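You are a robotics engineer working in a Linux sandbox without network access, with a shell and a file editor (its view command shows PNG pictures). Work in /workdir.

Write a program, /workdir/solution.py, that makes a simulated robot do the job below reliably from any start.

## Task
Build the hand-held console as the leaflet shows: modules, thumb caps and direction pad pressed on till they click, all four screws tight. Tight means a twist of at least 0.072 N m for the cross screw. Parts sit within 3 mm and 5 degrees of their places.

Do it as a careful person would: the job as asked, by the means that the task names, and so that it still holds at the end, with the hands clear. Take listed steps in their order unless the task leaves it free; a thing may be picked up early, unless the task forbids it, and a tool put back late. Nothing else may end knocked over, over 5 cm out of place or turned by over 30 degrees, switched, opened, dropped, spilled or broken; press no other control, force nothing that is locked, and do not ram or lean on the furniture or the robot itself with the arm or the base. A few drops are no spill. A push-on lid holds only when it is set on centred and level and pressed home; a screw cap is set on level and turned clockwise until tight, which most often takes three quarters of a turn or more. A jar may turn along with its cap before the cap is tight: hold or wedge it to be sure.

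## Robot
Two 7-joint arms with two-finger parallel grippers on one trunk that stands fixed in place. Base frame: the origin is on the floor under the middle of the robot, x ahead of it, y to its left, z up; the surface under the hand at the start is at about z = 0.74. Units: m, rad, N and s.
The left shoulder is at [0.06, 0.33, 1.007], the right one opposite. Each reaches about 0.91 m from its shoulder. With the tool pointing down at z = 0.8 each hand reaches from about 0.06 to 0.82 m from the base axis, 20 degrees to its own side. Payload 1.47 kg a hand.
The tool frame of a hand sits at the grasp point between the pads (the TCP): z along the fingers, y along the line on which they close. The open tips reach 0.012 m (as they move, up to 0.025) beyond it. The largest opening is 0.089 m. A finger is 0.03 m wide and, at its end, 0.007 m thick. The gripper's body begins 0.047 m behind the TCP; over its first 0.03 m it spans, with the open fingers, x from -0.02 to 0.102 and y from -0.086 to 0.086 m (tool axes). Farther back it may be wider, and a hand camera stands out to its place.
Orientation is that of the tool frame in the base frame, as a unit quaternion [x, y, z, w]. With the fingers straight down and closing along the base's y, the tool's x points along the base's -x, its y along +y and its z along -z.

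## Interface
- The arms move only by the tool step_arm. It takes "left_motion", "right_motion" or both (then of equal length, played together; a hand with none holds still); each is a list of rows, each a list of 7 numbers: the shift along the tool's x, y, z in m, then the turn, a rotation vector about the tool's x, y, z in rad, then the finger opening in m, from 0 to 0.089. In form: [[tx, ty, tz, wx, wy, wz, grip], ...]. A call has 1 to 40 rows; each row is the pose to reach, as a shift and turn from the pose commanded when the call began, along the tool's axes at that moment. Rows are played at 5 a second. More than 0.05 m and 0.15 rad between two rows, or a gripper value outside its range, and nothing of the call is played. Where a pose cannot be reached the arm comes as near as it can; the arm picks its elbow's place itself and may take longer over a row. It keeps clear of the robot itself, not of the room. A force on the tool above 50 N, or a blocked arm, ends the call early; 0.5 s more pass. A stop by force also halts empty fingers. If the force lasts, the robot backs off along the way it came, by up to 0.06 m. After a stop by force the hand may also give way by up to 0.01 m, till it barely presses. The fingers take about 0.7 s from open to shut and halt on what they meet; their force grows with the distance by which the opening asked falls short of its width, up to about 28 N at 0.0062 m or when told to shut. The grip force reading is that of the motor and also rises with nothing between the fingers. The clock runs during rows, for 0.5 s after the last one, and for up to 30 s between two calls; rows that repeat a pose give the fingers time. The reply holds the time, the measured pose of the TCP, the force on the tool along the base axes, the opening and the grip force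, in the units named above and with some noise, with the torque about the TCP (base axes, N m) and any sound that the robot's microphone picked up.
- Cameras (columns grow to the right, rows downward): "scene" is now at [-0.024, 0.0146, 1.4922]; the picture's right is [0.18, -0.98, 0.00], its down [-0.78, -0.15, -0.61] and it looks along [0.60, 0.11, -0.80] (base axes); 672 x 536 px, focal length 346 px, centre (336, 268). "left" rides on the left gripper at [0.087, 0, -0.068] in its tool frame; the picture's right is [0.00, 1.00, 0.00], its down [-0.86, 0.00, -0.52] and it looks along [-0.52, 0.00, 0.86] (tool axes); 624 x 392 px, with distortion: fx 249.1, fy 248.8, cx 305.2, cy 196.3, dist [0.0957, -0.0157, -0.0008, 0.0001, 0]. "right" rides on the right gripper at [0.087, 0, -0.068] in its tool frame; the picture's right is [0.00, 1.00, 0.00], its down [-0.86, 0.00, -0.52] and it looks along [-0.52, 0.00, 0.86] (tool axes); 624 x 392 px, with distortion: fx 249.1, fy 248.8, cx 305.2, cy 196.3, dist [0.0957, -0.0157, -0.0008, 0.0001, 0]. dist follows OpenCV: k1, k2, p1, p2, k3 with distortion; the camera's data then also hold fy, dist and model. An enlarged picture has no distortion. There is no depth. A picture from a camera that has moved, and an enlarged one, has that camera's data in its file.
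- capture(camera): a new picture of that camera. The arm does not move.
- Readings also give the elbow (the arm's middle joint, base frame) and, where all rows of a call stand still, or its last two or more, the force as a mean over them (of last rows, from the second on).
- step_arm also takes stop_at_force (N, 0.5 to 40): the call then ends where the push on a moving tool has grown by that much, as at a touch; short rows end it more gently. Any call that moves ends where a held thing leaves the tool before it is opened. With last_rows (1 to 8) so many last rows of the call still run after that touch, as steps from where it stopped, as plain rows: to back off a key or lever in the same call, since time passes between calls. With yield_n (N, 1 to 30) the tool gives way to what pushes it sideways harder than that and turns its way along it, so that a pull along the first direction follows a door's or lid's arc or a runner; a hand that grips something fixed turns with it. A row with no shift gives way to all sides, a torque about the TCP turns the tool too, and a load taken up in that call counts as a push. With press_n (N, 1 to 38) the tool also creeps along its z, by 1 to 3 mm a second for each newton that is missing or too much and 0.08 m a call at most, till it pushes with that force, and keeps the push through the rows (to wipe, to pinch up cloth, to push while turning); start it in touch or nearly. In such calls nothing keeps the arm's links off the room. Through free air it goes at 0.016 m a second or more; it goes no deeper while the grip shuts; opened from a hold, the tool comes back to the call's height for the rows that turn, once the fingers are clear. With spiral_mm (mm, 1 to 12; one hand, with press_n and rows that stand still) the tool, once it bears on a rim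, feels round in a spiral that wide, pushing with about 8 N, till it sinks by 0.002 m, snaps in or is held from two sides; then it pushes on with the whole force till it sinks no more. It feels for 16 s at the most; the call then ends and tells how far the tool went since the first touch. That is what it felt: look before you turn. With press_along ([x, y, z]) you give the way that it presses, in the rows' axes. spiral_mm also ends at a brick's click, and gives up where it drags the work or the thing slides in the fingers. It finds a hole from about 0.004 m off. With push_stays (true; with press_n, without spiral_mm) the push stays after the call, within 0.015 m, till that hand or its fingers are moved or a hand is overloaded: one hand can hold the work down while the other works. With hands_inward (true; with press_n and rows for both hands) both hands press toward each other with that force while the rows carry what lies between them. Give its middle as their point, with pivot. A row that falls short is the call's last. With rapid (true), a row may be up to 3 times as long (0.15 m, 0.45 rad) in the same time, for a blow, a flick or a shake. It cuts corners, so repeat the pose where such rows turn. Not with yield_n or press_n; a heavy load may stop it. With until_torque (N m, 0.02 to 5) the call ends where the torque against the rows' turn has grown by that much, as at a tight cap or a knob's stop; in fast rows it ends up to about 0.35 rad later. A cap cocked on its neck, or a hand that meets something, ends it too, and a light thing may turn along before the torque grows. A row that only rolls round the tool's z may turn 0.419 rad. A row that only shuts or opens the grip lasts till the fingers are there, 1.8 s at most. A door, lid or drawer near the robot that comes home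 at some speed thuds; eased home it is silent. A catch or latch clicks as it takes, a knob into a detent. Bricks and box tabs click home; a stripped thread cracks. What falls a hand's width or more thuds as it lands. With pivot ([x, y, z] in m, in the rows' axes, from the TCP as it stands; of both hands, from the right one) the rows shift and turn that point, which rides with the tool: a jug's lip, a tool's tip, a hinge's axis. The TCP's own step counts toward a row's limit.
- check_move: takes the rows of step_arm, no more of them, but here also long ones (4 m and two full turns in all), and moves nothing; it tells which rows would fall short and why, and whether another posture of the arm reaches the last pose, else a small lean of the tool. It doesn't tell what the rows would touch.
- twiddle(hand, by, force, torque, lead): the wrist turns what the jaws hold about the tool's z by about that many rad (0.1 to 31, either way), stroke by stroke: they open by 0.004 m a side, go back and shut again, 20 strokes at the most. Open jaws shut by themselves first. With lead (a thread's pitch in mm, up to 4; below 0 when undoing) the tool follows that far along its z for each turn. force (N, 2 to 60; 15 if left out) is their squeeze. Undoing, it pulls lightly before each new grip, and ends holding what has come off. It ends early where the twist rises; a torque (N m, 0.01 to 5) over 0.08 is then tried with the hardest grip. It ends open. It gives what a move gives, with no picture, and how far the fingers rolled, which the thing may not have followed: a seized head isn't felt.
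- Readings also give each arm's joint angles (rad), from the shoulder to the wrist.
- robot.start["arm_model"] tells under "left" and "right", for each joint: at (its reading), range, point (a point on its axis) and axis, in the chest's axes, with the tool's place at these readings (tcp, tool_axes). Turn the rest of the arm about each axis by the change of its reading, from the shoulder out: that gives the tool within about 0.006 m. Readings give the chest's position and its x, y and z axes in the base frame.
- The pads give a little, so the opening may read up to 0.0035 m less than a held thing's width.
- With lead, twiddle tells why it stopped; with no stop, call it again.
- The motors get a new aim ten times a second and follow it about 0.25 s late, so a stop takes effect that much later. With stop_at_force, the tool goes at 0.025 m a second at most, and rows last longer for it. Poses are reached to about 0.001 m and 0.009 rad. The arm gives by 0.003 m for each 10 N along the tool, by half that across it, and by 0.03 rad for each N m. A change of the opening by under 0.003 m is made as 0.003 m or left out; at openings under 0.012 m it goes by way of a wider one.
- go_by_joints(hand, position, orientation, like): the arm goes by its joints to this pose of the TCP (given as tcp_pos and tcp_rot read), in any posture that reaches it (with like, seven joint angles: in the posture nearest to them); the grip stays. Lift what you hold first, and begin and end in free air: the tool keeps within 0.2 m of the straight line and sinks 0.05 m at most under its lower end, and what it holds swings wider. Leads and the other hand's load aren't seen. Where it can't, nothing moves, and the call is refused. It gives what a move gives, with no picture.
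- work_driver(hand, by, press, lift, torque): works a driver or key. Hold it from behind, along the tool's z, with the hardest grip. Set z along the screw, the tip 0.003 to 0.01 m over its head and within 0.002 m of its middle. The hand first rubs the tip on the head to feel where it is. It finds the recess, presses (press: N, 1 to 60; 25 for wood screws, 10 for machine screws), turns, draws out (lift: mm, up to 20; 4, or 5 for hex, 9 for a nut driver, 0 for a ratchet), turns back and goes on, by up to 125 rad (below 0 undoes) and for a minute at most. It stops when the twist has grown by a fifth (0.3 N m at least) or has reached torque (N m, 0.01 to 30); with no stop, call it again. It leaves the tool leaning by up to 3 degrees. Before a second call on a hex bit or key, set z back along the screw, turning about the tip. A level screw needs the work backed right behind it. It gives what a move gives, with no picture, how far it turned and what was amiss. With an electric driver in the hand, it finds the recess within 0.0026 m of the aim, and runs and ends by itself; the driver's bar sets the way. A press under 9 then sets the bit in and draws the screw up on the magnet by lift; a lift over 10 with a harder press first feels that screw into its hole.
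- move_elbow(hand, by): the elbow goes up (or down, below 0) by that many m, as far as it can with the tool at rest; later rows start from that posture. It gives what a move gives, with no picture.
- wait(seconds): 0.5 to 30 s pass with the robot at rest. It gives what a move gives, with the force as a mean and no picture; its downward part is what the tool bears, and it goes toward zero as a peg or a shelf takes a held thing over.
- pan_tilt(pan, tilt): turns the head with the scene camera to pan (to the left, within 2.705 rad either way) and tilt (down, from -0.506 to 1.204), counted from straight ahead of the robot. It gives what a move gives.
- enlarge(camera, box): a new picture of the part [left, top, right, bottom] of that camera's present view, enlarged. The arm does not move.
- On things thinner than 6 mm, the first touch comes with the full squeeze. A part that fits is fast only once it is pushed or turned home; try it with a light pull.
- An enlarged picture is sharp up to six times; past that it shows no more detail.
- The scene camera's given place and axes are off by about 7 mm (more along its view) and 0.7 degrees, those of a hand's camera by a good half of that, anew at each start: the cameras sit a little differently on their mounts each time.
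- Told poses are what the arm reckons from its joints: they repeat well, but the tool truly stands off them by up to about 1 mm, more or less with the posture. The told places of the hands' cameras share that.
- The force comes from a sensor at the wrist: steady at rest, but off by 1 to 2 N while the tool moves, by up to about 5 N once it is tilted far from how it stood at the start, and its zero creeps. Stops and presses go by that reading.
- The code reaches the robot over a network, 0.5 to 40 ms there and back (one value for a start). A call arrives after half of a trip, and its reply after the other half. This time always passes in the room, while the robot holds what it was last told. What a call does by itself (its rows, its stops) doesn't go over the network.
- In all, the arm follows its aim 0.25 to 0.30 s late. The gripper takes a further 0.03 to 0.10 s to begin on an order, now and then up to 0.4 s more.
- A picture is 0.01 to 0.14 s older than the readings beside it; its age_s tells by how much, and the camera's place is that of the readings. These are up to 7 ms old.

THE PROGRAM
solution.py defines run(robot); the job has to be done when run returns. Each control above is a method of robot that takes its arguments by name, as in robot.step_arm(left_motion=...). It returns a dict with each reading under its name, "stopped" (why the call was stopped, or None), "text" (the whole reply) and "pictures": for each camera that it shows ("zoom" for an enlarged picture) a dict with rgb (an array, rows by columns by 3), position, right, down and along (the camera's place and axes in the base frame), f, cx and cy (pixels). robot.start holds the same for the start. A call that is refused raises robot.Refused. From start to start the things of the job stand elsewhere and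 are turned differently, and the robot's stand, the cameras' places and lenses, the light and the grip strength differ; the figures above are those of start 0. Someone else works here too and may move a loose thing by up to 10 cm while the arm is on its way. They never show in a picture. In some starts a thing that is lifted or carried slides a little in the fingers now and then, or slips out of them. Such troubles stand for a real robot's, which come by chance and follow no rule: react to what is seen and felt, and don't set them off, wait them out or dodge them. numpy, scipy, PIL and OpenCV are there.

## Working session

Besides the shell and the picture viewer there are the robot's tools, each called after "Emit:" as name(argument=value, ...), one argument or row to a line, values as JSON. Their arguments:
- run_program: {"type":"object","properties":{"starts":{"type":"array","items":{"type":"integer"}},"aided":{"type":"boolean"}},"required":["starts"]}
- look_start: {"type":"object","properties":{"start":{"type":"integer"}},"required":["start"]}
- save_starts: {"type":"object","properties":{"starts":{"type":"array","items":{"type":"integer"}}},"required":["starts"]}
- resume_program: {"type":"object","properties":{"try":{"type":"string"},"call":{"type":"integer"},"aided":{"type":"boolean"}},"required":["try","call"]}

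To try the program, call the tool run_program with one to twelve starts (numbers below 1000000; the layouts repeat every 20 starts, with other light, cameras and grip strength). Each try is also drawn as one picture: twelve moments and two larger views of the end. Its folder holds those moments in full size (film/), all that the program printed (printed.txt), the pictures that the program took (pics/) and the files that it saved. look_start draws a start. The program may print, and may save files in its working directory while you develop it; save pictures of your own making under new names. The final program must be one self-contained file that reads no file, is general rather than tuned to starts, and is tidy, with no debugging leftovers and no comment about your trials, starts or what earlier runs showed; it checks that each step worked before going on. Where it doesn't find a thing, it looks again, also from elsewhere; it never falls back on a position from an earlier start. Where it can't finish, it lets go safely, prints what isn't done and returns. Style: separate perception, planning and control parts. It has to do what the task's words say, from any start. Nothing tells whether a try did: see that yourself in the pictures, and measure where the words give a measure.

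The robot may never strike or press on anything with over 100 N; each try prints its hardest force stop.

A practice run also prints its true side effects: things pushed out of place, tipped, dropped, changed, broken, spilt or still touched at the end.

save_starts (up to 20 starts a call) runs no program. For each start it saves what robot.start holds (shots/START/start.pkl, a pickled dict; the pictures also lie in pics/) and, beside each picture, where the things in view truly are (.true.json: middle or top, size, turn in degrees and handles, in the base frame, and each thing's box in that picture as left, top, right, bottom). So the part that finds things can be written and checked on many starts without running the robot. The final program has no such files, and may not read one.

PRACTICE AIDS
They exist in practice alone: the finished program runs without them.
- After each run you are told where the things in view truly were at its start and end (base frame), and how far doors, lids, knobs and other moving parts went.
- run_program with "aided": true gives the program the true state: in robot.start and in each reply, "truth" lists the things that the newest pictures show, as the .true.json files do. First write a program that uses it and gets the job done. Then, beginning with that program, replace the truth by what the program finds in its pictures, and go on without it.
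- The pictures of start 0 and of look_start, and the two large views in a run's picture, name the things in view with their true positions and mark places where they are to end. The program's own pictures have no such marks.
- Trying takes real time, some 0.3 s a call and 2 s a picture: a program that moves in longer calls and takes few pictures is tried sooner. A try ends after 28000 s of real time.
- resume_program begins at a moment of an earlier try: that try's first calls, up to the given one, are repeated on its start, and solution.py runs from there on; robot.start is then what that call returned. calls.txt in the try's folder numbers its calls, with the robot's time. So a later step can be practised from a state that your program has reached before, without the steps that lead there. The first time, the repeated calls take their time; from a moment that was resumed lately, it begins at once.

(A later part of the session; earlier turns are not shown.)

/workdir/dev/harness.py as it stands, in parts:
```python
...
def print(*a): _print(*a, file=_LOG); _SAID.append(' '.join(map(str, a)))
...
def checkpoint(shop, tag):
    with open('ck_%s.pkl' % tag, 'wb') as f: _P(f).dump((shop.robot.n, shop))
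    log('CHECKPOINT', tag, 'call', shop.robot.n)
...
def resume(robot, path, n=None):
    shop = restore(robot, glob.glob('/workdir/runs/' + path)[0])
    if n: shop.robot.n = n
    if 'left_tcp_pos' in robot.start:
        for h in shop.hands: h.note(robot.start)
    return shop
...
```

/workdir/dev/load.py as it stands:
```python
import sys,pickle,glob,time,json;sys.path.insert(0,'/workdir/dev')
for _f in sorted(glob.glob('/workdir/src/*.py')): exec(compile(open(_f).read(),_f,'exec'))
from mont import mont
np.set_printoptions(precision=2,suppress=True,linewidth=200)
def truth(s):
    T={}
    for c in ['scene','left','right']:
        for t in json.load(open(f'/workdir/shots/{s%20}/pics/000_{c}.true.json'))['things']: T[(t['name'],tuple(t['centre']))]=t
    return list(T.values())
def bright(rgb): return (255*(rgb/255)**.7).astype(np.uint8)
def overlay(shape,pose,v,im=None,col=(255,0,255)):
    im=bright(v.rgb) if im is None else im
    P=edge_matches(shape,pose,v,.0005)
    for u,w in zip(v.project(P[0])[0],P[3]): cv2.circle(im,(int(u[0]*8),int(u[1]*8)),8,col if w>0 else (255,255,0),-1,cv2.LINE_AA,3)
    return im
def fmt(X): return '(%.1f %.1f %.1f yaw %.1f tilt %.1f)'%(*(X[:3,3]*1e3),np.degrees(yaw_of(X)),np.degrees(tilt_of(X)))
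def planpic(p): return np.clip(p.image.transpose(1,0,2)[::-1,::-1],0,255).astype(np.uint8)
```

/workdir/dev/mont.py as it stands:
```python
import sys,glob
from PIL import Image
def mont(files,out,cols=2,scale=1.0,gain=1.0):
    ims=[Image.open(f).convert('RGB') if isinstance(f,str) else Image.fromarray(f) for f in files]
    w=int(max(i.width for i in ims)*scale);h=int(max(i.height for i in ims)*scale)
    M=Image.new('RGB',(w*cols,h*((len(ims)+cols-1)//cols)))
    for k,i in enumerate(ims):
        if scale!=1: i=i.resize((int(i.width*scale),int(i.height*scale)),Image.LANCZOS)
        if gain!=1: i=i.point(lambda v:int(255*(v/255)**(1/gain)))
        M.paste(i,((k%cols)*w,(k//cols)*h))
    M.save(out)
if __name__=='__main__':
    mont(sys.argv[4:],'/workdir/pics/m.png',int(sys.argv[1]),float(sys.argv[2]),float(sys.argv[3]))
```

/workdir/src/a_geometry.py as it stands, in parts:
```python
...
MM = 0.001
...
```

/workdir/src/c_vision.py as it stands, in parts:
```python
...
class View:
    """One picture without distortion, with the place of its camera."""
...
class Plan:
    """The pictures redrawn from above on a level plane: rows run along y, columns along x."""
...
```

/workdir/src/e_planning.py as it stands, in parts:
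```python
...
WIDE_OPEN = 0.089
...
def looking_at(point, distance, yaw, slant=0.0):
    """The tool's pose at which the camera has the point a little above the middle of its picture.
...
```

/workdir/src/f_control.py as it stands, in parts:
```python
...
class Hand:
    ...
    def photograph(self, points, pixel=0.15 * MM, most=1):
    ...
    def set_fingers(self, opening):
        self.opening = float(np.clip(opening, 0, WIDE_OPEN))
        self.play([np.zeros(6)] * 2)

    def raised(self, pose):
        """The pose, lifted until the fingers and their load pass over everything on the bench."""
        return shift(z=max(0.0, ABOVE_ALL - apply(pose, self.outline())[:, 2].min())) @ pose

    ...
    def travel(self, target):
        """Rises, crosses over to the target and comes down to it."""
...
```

Emit:
resume_program(
  try="024_start0",
  call=602,
  aided=true,
)

```text
start 0: the program ran to its end; ended at 891 s after 45 calls; force stops 0; side effects: none; picture: runs/026_start0/film.png
truly, at the start (base frame, m): beige back shell middle [0.573, 0.107, 0.76], turned -92.0 degrees; silver flat battery middle [0.385, -0.046, 0.745], turned 127.0 degrees; green main board middle [0.687, 0.122, 0.77], turned -90.0 degrees; black screen middle [0.632, 0.345, 0.757], turned -59.0 degrees; teal front shell middle [0.445, 0.411, 0.754], turned -63.0 degrees; round speaker middle [0.665, -0.201, 0.744], turned 134.0 degrees; round speaker middle [0.461, -0.31, 0.744], turned 36.0 degrees; blue processor module middle [0.424, 0.12, 0.747], turned -41.0 degrees; red amplifier module middle [0.542, -0.322, 0.747], turned -96.0 degrees; black thumb cap middle [0.591, -0.218, 0.748], turned -160.0 degrees; black thumb cap middle [0.413, -0.238,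 0.748], turned -40.0 degrees; orange direction pad middle [0.518, -0.083, 0.747], turned 12.0 degrees; cross screw middle [0.656, -0.18, 0.744], turned 110.0 degrees; cross screw middle [0.765, -0.036, 0.744], turned -73.0 degrees; cross screw middle [0.606, -0.064, 0.744], turned 72.0 degrees; screw block middle [0.654, -0.085, 0.747], turned -90.0 degrees
truly, at the end (base frame, m): beige back shell middle [0.57, 0.107, 0.76], turned -92.0 degrees; green main board middle [0.574, 0.107, 0.769], turned -92.0 degrees; black screen middle [0.574, 0.107, 0.774], turned -92.0 degrees; teal front shell middle [0.57, 0.107, 0.769], turned -92.0 degrees; blue processor module middle [0.575, 0.131, 0.763], turned -92.0 degrees; black thumb cap middle [0.591, -0.218, 0.748], turned -160.0 degrees; black thumb cap middle [0.413, -0.238, 0.748], turned -40.0 degrees; orange direction pad middle [0.518, -0.083, 0.747], turned 12.0 degrees; cross screw middle [0.521, -0.002, 0.781], turned -106.0 degrees; cross screw middle [0.765, -0.036, 0.744], turned -73.0 degrees; cross screw middle [0.606, -0.064, 0.744], turned 72.0 degrees; screw block middle [0.654, -0.085, 0.747], turned -90.0 degrees; board trestle middle [0.687, 0.122, 0.747], turned -90.0 degrees; cross screwdriver middle [0.72, -0.157, 0.755], turned -91.0 degrees; beech block middle [0.632, 0.345, 0.747], turned -59.0 degrees; leaflet middle [0.883, 0.115, 0.873], turned -90.0 degrees
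```

```bash
cd /workdir; cut -c1-330 runs/026_start0/log.txt | grep -v " fit screw\|go_b\|^left_\|^right_\|^time\|^chest\|^head\|2x\[0. 0. 0. 0. 0. 0. 0.\]" | sed 's/ 0\.  *0\.  *0\.  */ /; s/STOP.*//' | tail -24
```

```text
  #603 t845 r2.3 step r 8x[    0.     0. -3200.    17.]  p [516.7   0.5 808.4] F [ 0.2  0.1 -0.3] M [-40.  50. -10.] w17.6 g0  
{'name': 'cross screw', 'centre': [0.518, 0.0, 0.781], 'size': [0.009, 0.009, 0.012], 'yaw': -108.0, 'tilt': 0, 'foot_top_z': [0.775, 0.787]}
  #607 t848 r0.9 step r 4x[  0.   0. 320.   0.] {'until_torque': 0.04} p [516.8  -0.2 808.3] F [-0.1 -0.4 -0.4] M [-20. -50. -30.] w8.8 g28 stopped in row 2 (right hand): the torque grew by the amount asked; the commanded pose is now the measured one 
  #610 t852 r1.9 step r 4x[  0.   0. 320.   0.] {'until_torque': 0.055} p [516.3  -0.2 808.2] F [-0.3  0.  -0.2] M [10.  0. 20.] w8.8 g28  
  #613 t855 r1.2 step r 4x[  0.   0. 320.   0.] {'until_torque': 0.07} p [516.3   0.  808.3] F [-0.4 -0.1 -0.1] M [ 50. -70. -20.] w8.8 g28 stopped in row 3 (right hand): the torque grew by the amount asked; the commanded pose is now the measured one 
  #616 t858 r1.9 step r 4x[  0.   0. 320.   0.] {'until_torque': 0.085} p [515.6   0.2 808.7] F [-0.5 -0.1 -0.4] M [ 60. -40.  10.] w8.8 g28  
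  #619 t862 r1.8 step r 4x[  0.   0. 320.   0.] {'until_torque': 0.1} p [515.7  -0.2 808.4] F [-0.3 -0.1 -0.2] M [ 40. -30.  30.] w8.8 g28  
  #622 t865 r1.4 step r 2x[  0.   0. 600.   0.] {'until_torque': 0.08} p [516.2  -0.9 808.4] F [-0.2 -1.2  0.5] M [ 60. -70. -30.] w8.8 g28 stopped in row 2 (right hand): the torque grew by the amount asked; the commanded pose is now the measured one 
  #623 t866 r1.0 step r 2x[ 0.  0.  0. 17.]  p [515.8   0.1 808.5] F [-0.3 -0.3 -0.5] M [ 20. -40. -10.] w17.6 g0  
{'name': 'cross screw', 'centre': [0.518, -0.002, 0.781], 'size': [0.009, 0.009, 0.012], 'yaw': -106.0, 'tilt': 0, 'foot_top_z': [0.775, 0.787]}
  #625 t867 r0.8 step r 2x[ 0.  0. -1.  17.]  p [515.9  -0.2 809.7] F [ 0.1 -0.2 -0.4] M [ 20.  20. -10.] w17.6 g0  
  #628 t871 r1.2 step r 4x[  0.   0. 320.   0.] {'until_torque': 0.04} p [515.8   0.8 811.3] F [ 0.1 -0.2  0.8] M [-10.  20. -10.] w0.0 g22 stopped in row 3 (right hand): the held thing left the tool; the commanded pose is now the measured one 
  #631 t874 r1.2 step r 4x[  0.   0. 320.   0.] {'until_torque': 0.055} p [516.    0.9 811.4] F [-0.1 -0.1 -0.2] M [  0. -10. -10.] w0.0 g22  
  #634 t878 r0.7 step r 4x[  0.   0. 320.   0.] {'until_torque': 0.07} p [516.4   0.6 811.4] F [ 0.   0.2 -0.2] M [-40.  20. -10.] w0.0 g23  
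  #637 t881 r0.5 step r 4x[  0.   0. 320.   0.] {'until_torque': 0.085} p [516.4   0.8 811.6] F [-0.1  0.1 -0.3] M [-40. -10. -10.] w0.0 g23  
  #640 t884 r0.7 step r 4x[  0.   0. 320.   0.] {'until_torque': 0.1} p [515.7   0.6 811.5] F [ 0.1 -0.1  0. ] M [  0.  20. -10.] w0.0 g22  
  #643 t887 r0.5 step r 2x[  0.   0. 600.   0.] {'until_torque': 0.08} p [516.    0.9 811.3] F [-0.1 -0.3  0.2] M [ 30. -40. -10.] w0.0 g23  
  #644 t888 r0.9 step r 2x[ 0.  0.  0. 17.]  p [516.    0.8 811.1] F [-0.2 -0.2 -0.1] M [ 10. -10.   0.] w16.7 g0  
{'name': 'cross screw', 'centre': [0.521, -0.002, 0.781], 'size': [0.009, 0.009, 0.012], 'yaw': -106.0, 'tilt': 0, 'foot_top_z': [0.775, 0.787]}
  #646 t890 r0.7 step r 5x[ -0.   0. -12.   17.]  p [515.8   0.2 823.8] F [ 0.  -0.4 -0.2] M [ 50.   0. -10.] w16.7 g0  
  #647 t891 r0.3 step r 1x[-0.15  0.07 -8.6   17.  ]  p [516.4   0.2 831.4] F [-0.4 -0.2 -0.5] M [ 10. -50. -10.] w16.7 g0  
```

```bash
cd /workdir
cat > dev/x11.py <<'E'
exec(open('/workdir/dev/load.py').read())
for s in range(20):
    T=truth(s); print(s,[(t['name'][:14],t['centre'],t['yaw'],t['tilt'],t['size']) for t in T if 'driver' in t['name']], [(t['centre'][:2],t['yaw']) for t in T if 'back' in t['name']])
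print(set(t['name'] for s in range(20) for t in truth(s)))
print([t for s in range(20) for t in truth(s) if 'driver' in t['name']][:1])
E
python3 dev/x11.py; ls dev/surveys; cat dev/t3.py
```

```text
0 [] [([0.573, 0.107], -92.0)]
1 [] [([0.572, 0.199], -85.0)]
2 [] [([0.42, 0.087], -23.0)]
3 [] [([0.391, 0.192], 84.0)]
4 [] [([0.39, 0.203], -158.0)]
5 [] [([0.629, -0.032], -85.0)]
6 [] [([0.566, 0.094], -95.0)]
7 [] [([0.611, 0.173], -85.0)]
8 [] [([0.566, 0.117], 97.0)]
9 [] [([0.451, 0.111], -23.0)]
10 [] [([0.564, 0.065], -90.0)]
11 [] [([0.581, 0.092], -87.0)]
12 [] [([0.571, 0.073], -82.0)]
13 [] [([0.614, 0.165], -90.0)]
14 [] [([0.564, 0.065], -90.0)]
15 [] [([0.475, 0.231], 178.0)]
16 [] [([0.628, -0.042], -93.0)]
17 [] [([0.576, 0.028], -88.0)]
18 [] [([0.678, 0.112], -90.0)]
19 [] [([0.56, 0.169], -24.0)]
{'black screen', 'orange direction pad', 'screw block', 'round speaker', 'green main board', 'black thumb cap', 'cross screw', 'red amplifier module', 'teal front shell', 'beige back shell', 'blue processor module', 'silver flat battery'}
[]
10.pkl
15.pkl
18.pkl
3.pkl
4.pkl
5.pkl
7.pkl
9.pkl
exec(open('/workdir/dev/load.py').read())
NAMES={'beige back shell':BACK,'green main board':BOARD,'teal front shell':FRONT,'black screen':SCREEN,'silver flat battery':BATTERY,'round speaker':SPEAKER,'blue processor module':PROCESSOR,'red amplifier module':AMPLIFIER,'black thumb cap':CAP,'orange direction pad':PAD,'cross screw':LYING_SCREW}
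ims=[]
for s in map(int,sys.argv[1:]):
    D=pickle.load(open(f'dev/surveys/{s}.pkl','rb'));V=[View(d) for d in D[1:]];t=time.time()
    S=Survey(V,.74);L=S.leaflet();T=truth(s);out=[]
    allowed=S.plan.points[...,0]<L[0,3]
    for n,sh in NAMES.items():
        C=S.candidates(sh,allowed);tr=[x for x in T if x['name']==n];o=[]
        for r,X in C[:len(tr)+2]:
            k=min(tr,key=lambda x:np.hypot(*(X[:2,3]-x['centre'][:2])));d=np.hypot(*(X[:2,3]-k['centre'][:2]))
            dy=np.degrees(wrap(yaw_of(X)-np.radians(k['yaw']),sh.period)) if sh.period and sh is not LYING_SCREW else 0
            o.append(('%.2f'%r)+('' if d<.025 else 'X')+('' if abs(dy)<5 or d>.025 else '/y%d'%dy)+('/t%d'%np.degrees(tilt_of(X)) if sh is BOARD else ''))
        out.append(n.split()[-2 if 'module' in n or 'shell' in n else -1][:5]+' '+','.join(o))
    print(s,'%.0fs'%(time.time()-t),'L%.3f,%.3f'%tuple(L[:2,3]),' | '.join(out))
    im=planpic(S.plan);m=S.bare.T[::-1,::-1];im[m]=im[m]*.5+[0,0,100];ims.append(im)
mont(ims[:2],'pics/m.png',2,.6)
```

```bash
cd /workdir; cat > dev/x12.py <<'E'
exec(open('/workdir/dev/load.py').read())
ims=[]
for s in map(int,sys.argv[1:]):
    D=pickle.load(open(f'dev/surveys/{s}.pkl','rb'));V=[View(d) for d in D[1:]]
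    p=Plan(V,(0.3,-0.52),(0.9,0.55),.748,1.5*MM); im=planpic(p).copy(); cv2.putText(im,str(s),(5,20),0,.6,(255,255,0),2); ims.append(im)
mont(ims,'pics/m.png',2,1)
E
python3 dev/x12.py 3 4 5 7 9 10 15 18
```

```text
(no output)
```

View /workdir/pics/m.png

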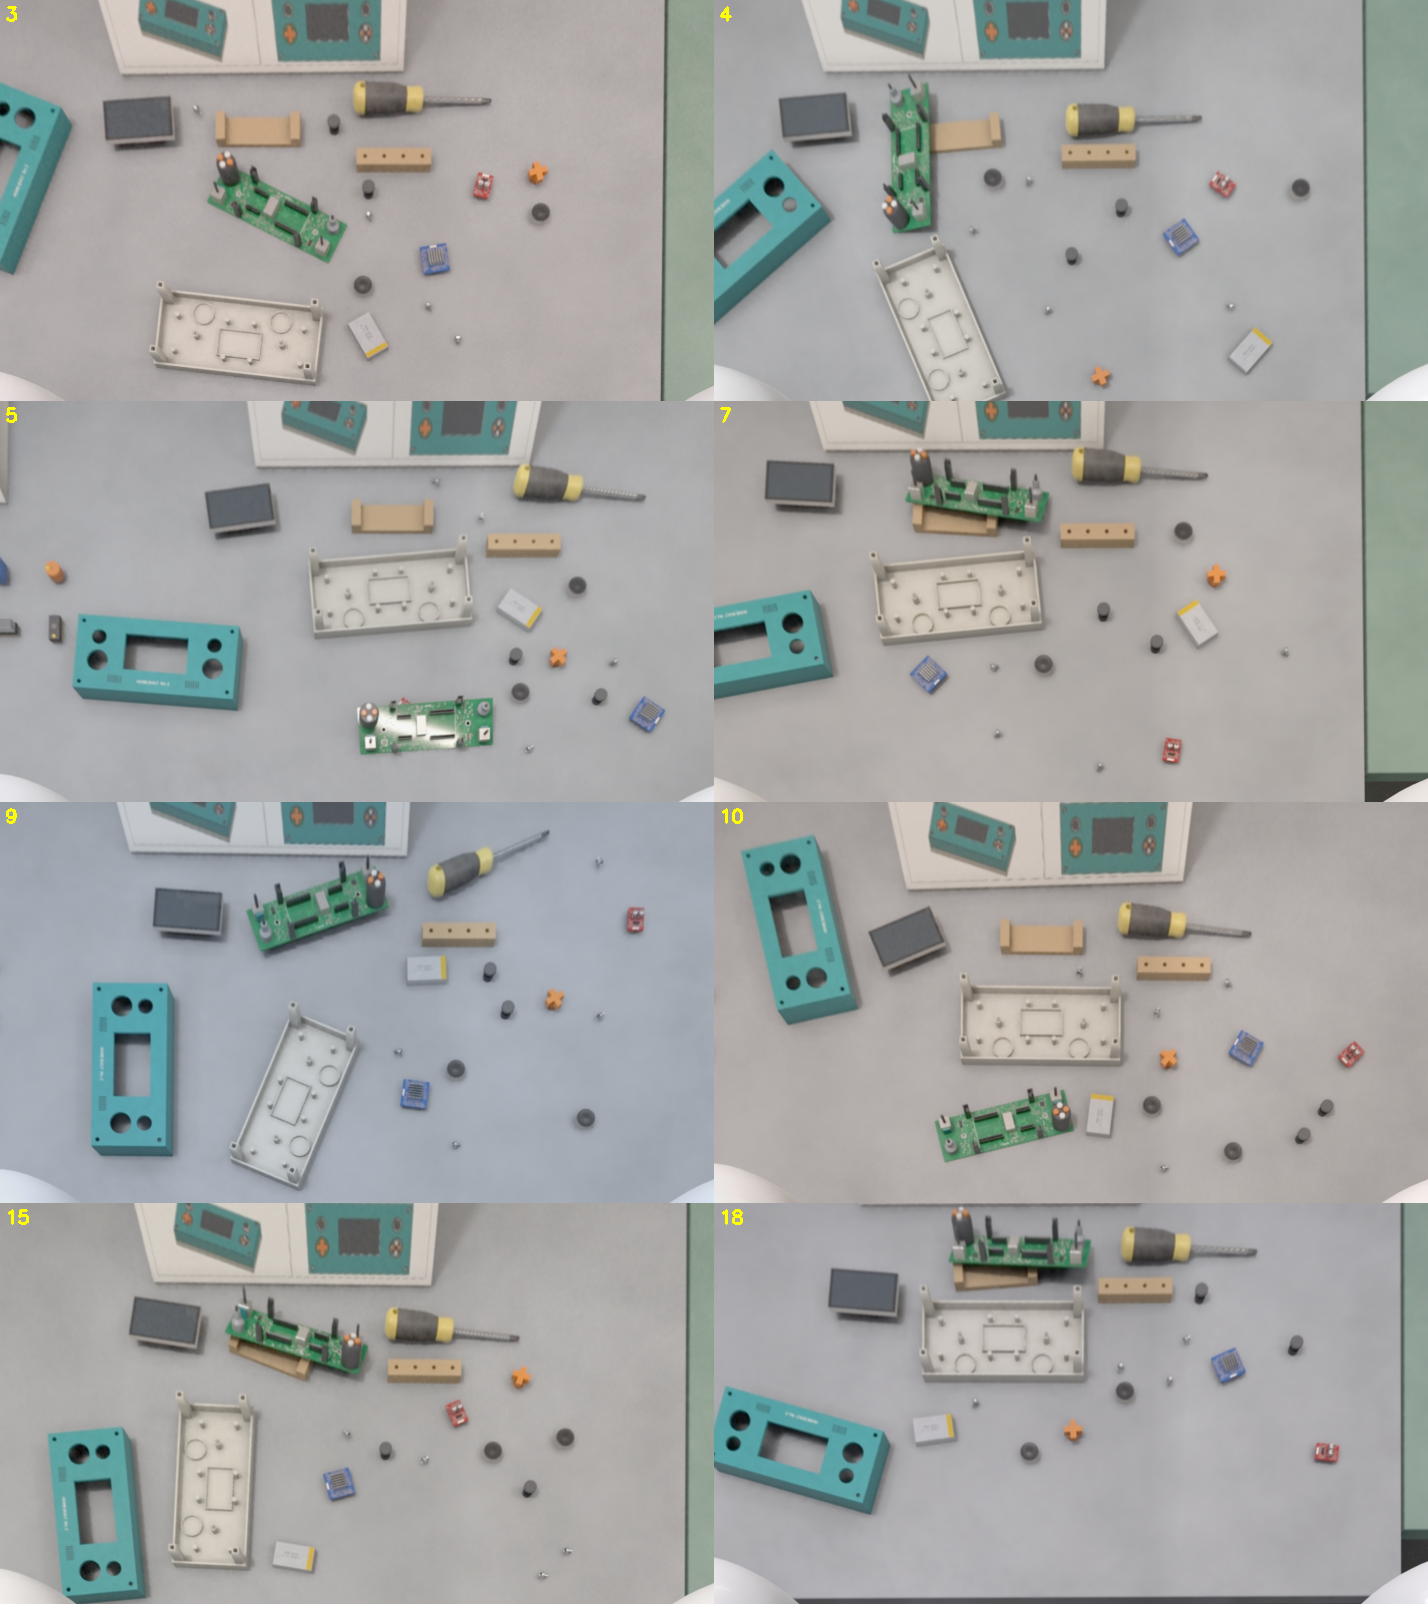

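```bash
cd /workdir; cat > dev/m9.py <<'E'
def main(robot):
    shop = resume(robot, '024*/ck_down.pkl', 606); L = shop.lookout
    h = shop.hands[1]; h.opening = WIDE_OPEN; h.set_fingers(WIDE_OPEN)
    out = []
    for p, d, yaw, slant, r in (((0.72, -0.157, 0.755), 0.2, 0, 0, 0.12), ((0.72, -0.157, 0.755), 0.2, 0, -0.7, 0.12), ((0.72, -0.25, 0.755), 0.13, 0, 0, 0.015), ((0.72, -0.25, 0.755), 0.13, 1.57, -0.6, 0.015), ((0.72, -0.25, 0.755), 0.13, 0, -0.6, 0.015),  ((0.72, -0.08, 0.755), 0.16, 1.57, 0.9, 0.04)):
        p = np.array(p)
        try: h.travel(h.raised(looking_at(p, d, yaw, slant)))
        except Setback as e: print(e); continue
        out += [(v.picture, v.mount) for v in h.photograph(p + np.array([(0.015, r, 0.01), (-0.015, -r, -0.01)]), 0.05 * MM, 1 if r < .1 else 2)]
    pickle.dump(out, open('driver.pkl', 'wb'))
    o = shop.robot.capture(camera='right'); print([t for t in o.get('truth', []) if 'driver' in t['name']])
    checkpoint(shop, 'seen')
E
./mk m9
```

```text
(no output)
```

Emit:
resume_program(
  try="024_start0",
  call=606,
  aided=true,
)

```text
start 0: the program ran to its end; ended at 876 s after 29 calls; force stops 0; side effects: none; picture: runs/027_start0/film.png
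truly, at the start (base frame, m): beige back shell middle [0.573, 0.107, 0.76], turned -92.0 degrees; silver flat battery middle [0.385, -0.046, 0.745], turned 127.0 degrees; green main board middle [0.687, 0.122, 0.77], turned -90.0 degrees; black screen middle [0.632, 0.345, 0.757], turned -59.0 degrees; teal front shell middle [0.445, 0.411, 0.754], turned -63.0 degrees; round speaker middle [0.665, -0.201, 0.744], turned 134.0 degrees; round speaker middle [0.461, -0.31, 0.744], turned 36.0 degrees; blue processor module middle [0.424, 0.12, 0.747], turned -41.0 degrees; red amplifier module middle [0.542, -0.322, 0.747], turned -96.0 degrees; black thumb cap middle [0.591, -0.218, 0.748], turned -160.0 degrees; black thumb cap middle [0.413, -0.238, 0.748], turned -40.0 degrees; orange direction pad middle [0.518, -0.083, 0.747], turned 12.0 degrees; cross screw middle [0.656, -0.18, 0.744], turned 110.0 degrees; cross screw middle [0.765, -0.036, 0.744], turned -73.0 degrees; cross screw middle [0.606, -0.064, 0.744], turned 72.0 degrees; screw block middle [0.654, -0.085, 0.747], turned -90.0 degrees
truly, at the end (base frame, m): beige back shell middle [0.569, 0.108, 0.76], turned -93.0 degrees; green main board middle [0.572, 0.108, 0.769], turned -93.0 degrees; black screen middle [0.573, 0.108, 0.774], turned -93.0 degrees; teal front shell middle [0.568, 0.108, 0.769], turned -93.0 degrees; blue processor module middle [0.574, 0.132, 0.763], turned -93.0 degrees; black thumb cap middle [0.591, -0.218, 0.748], turned -160.0 degrees; black thumb cap middle [0.413, -0.238, 0.748], turned -40.0 degrees; orange direction pad middle [0.518, -0.083, 0.747], turned 12.0 degrees; cross screw middle [0.765, -0.036, 0.744], turned -73.0 degrees; cross screw middle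 [0.606, -0.064, 0.744], turned 72.0 degrees; cross screwdriver middle [0.72, -0.157, 0.755], turned -91.0 degrees; screw block middle [0.654, -0.085, 0.747], turned -90.0 degrees; board trestle middle [0.687, 0.122, 0.747], turned -90.0 degrees; processor chip middle [0.524, 0.715, 0.749], turned -90.0 degrees; black memory chip middle [0.524, 0.63, 0.745], turned 0.0 degrees; leaflet middle [0.883, 0.115, 0.873], turned -90.0 degrees
the arm does not reach there
[{'name': 'cross screwdriver', 'centre': [0.72, -0.157, 0.755], 'size': [0.204, 0.034, 0.031], 'yaw': -91.0, 'tilt': 0, 'foot_top_z': [0.74, 0.771], 'handles': [[0.721, -0.101, 0.755]]}]
```

```bash
cd /workdir; python3 - <<'E'
exec(open('/workdir/dev/load.py').read())
D=pickle.load(open(glob.glob('runs/027*/driver.pkl')[0],'rb'))
mont([bright(np.array(p['rgb'])) for p,m in D],'pics/m.png',2 if len(D)<7 else 3,.85)
E
```

```text
(no output)
```

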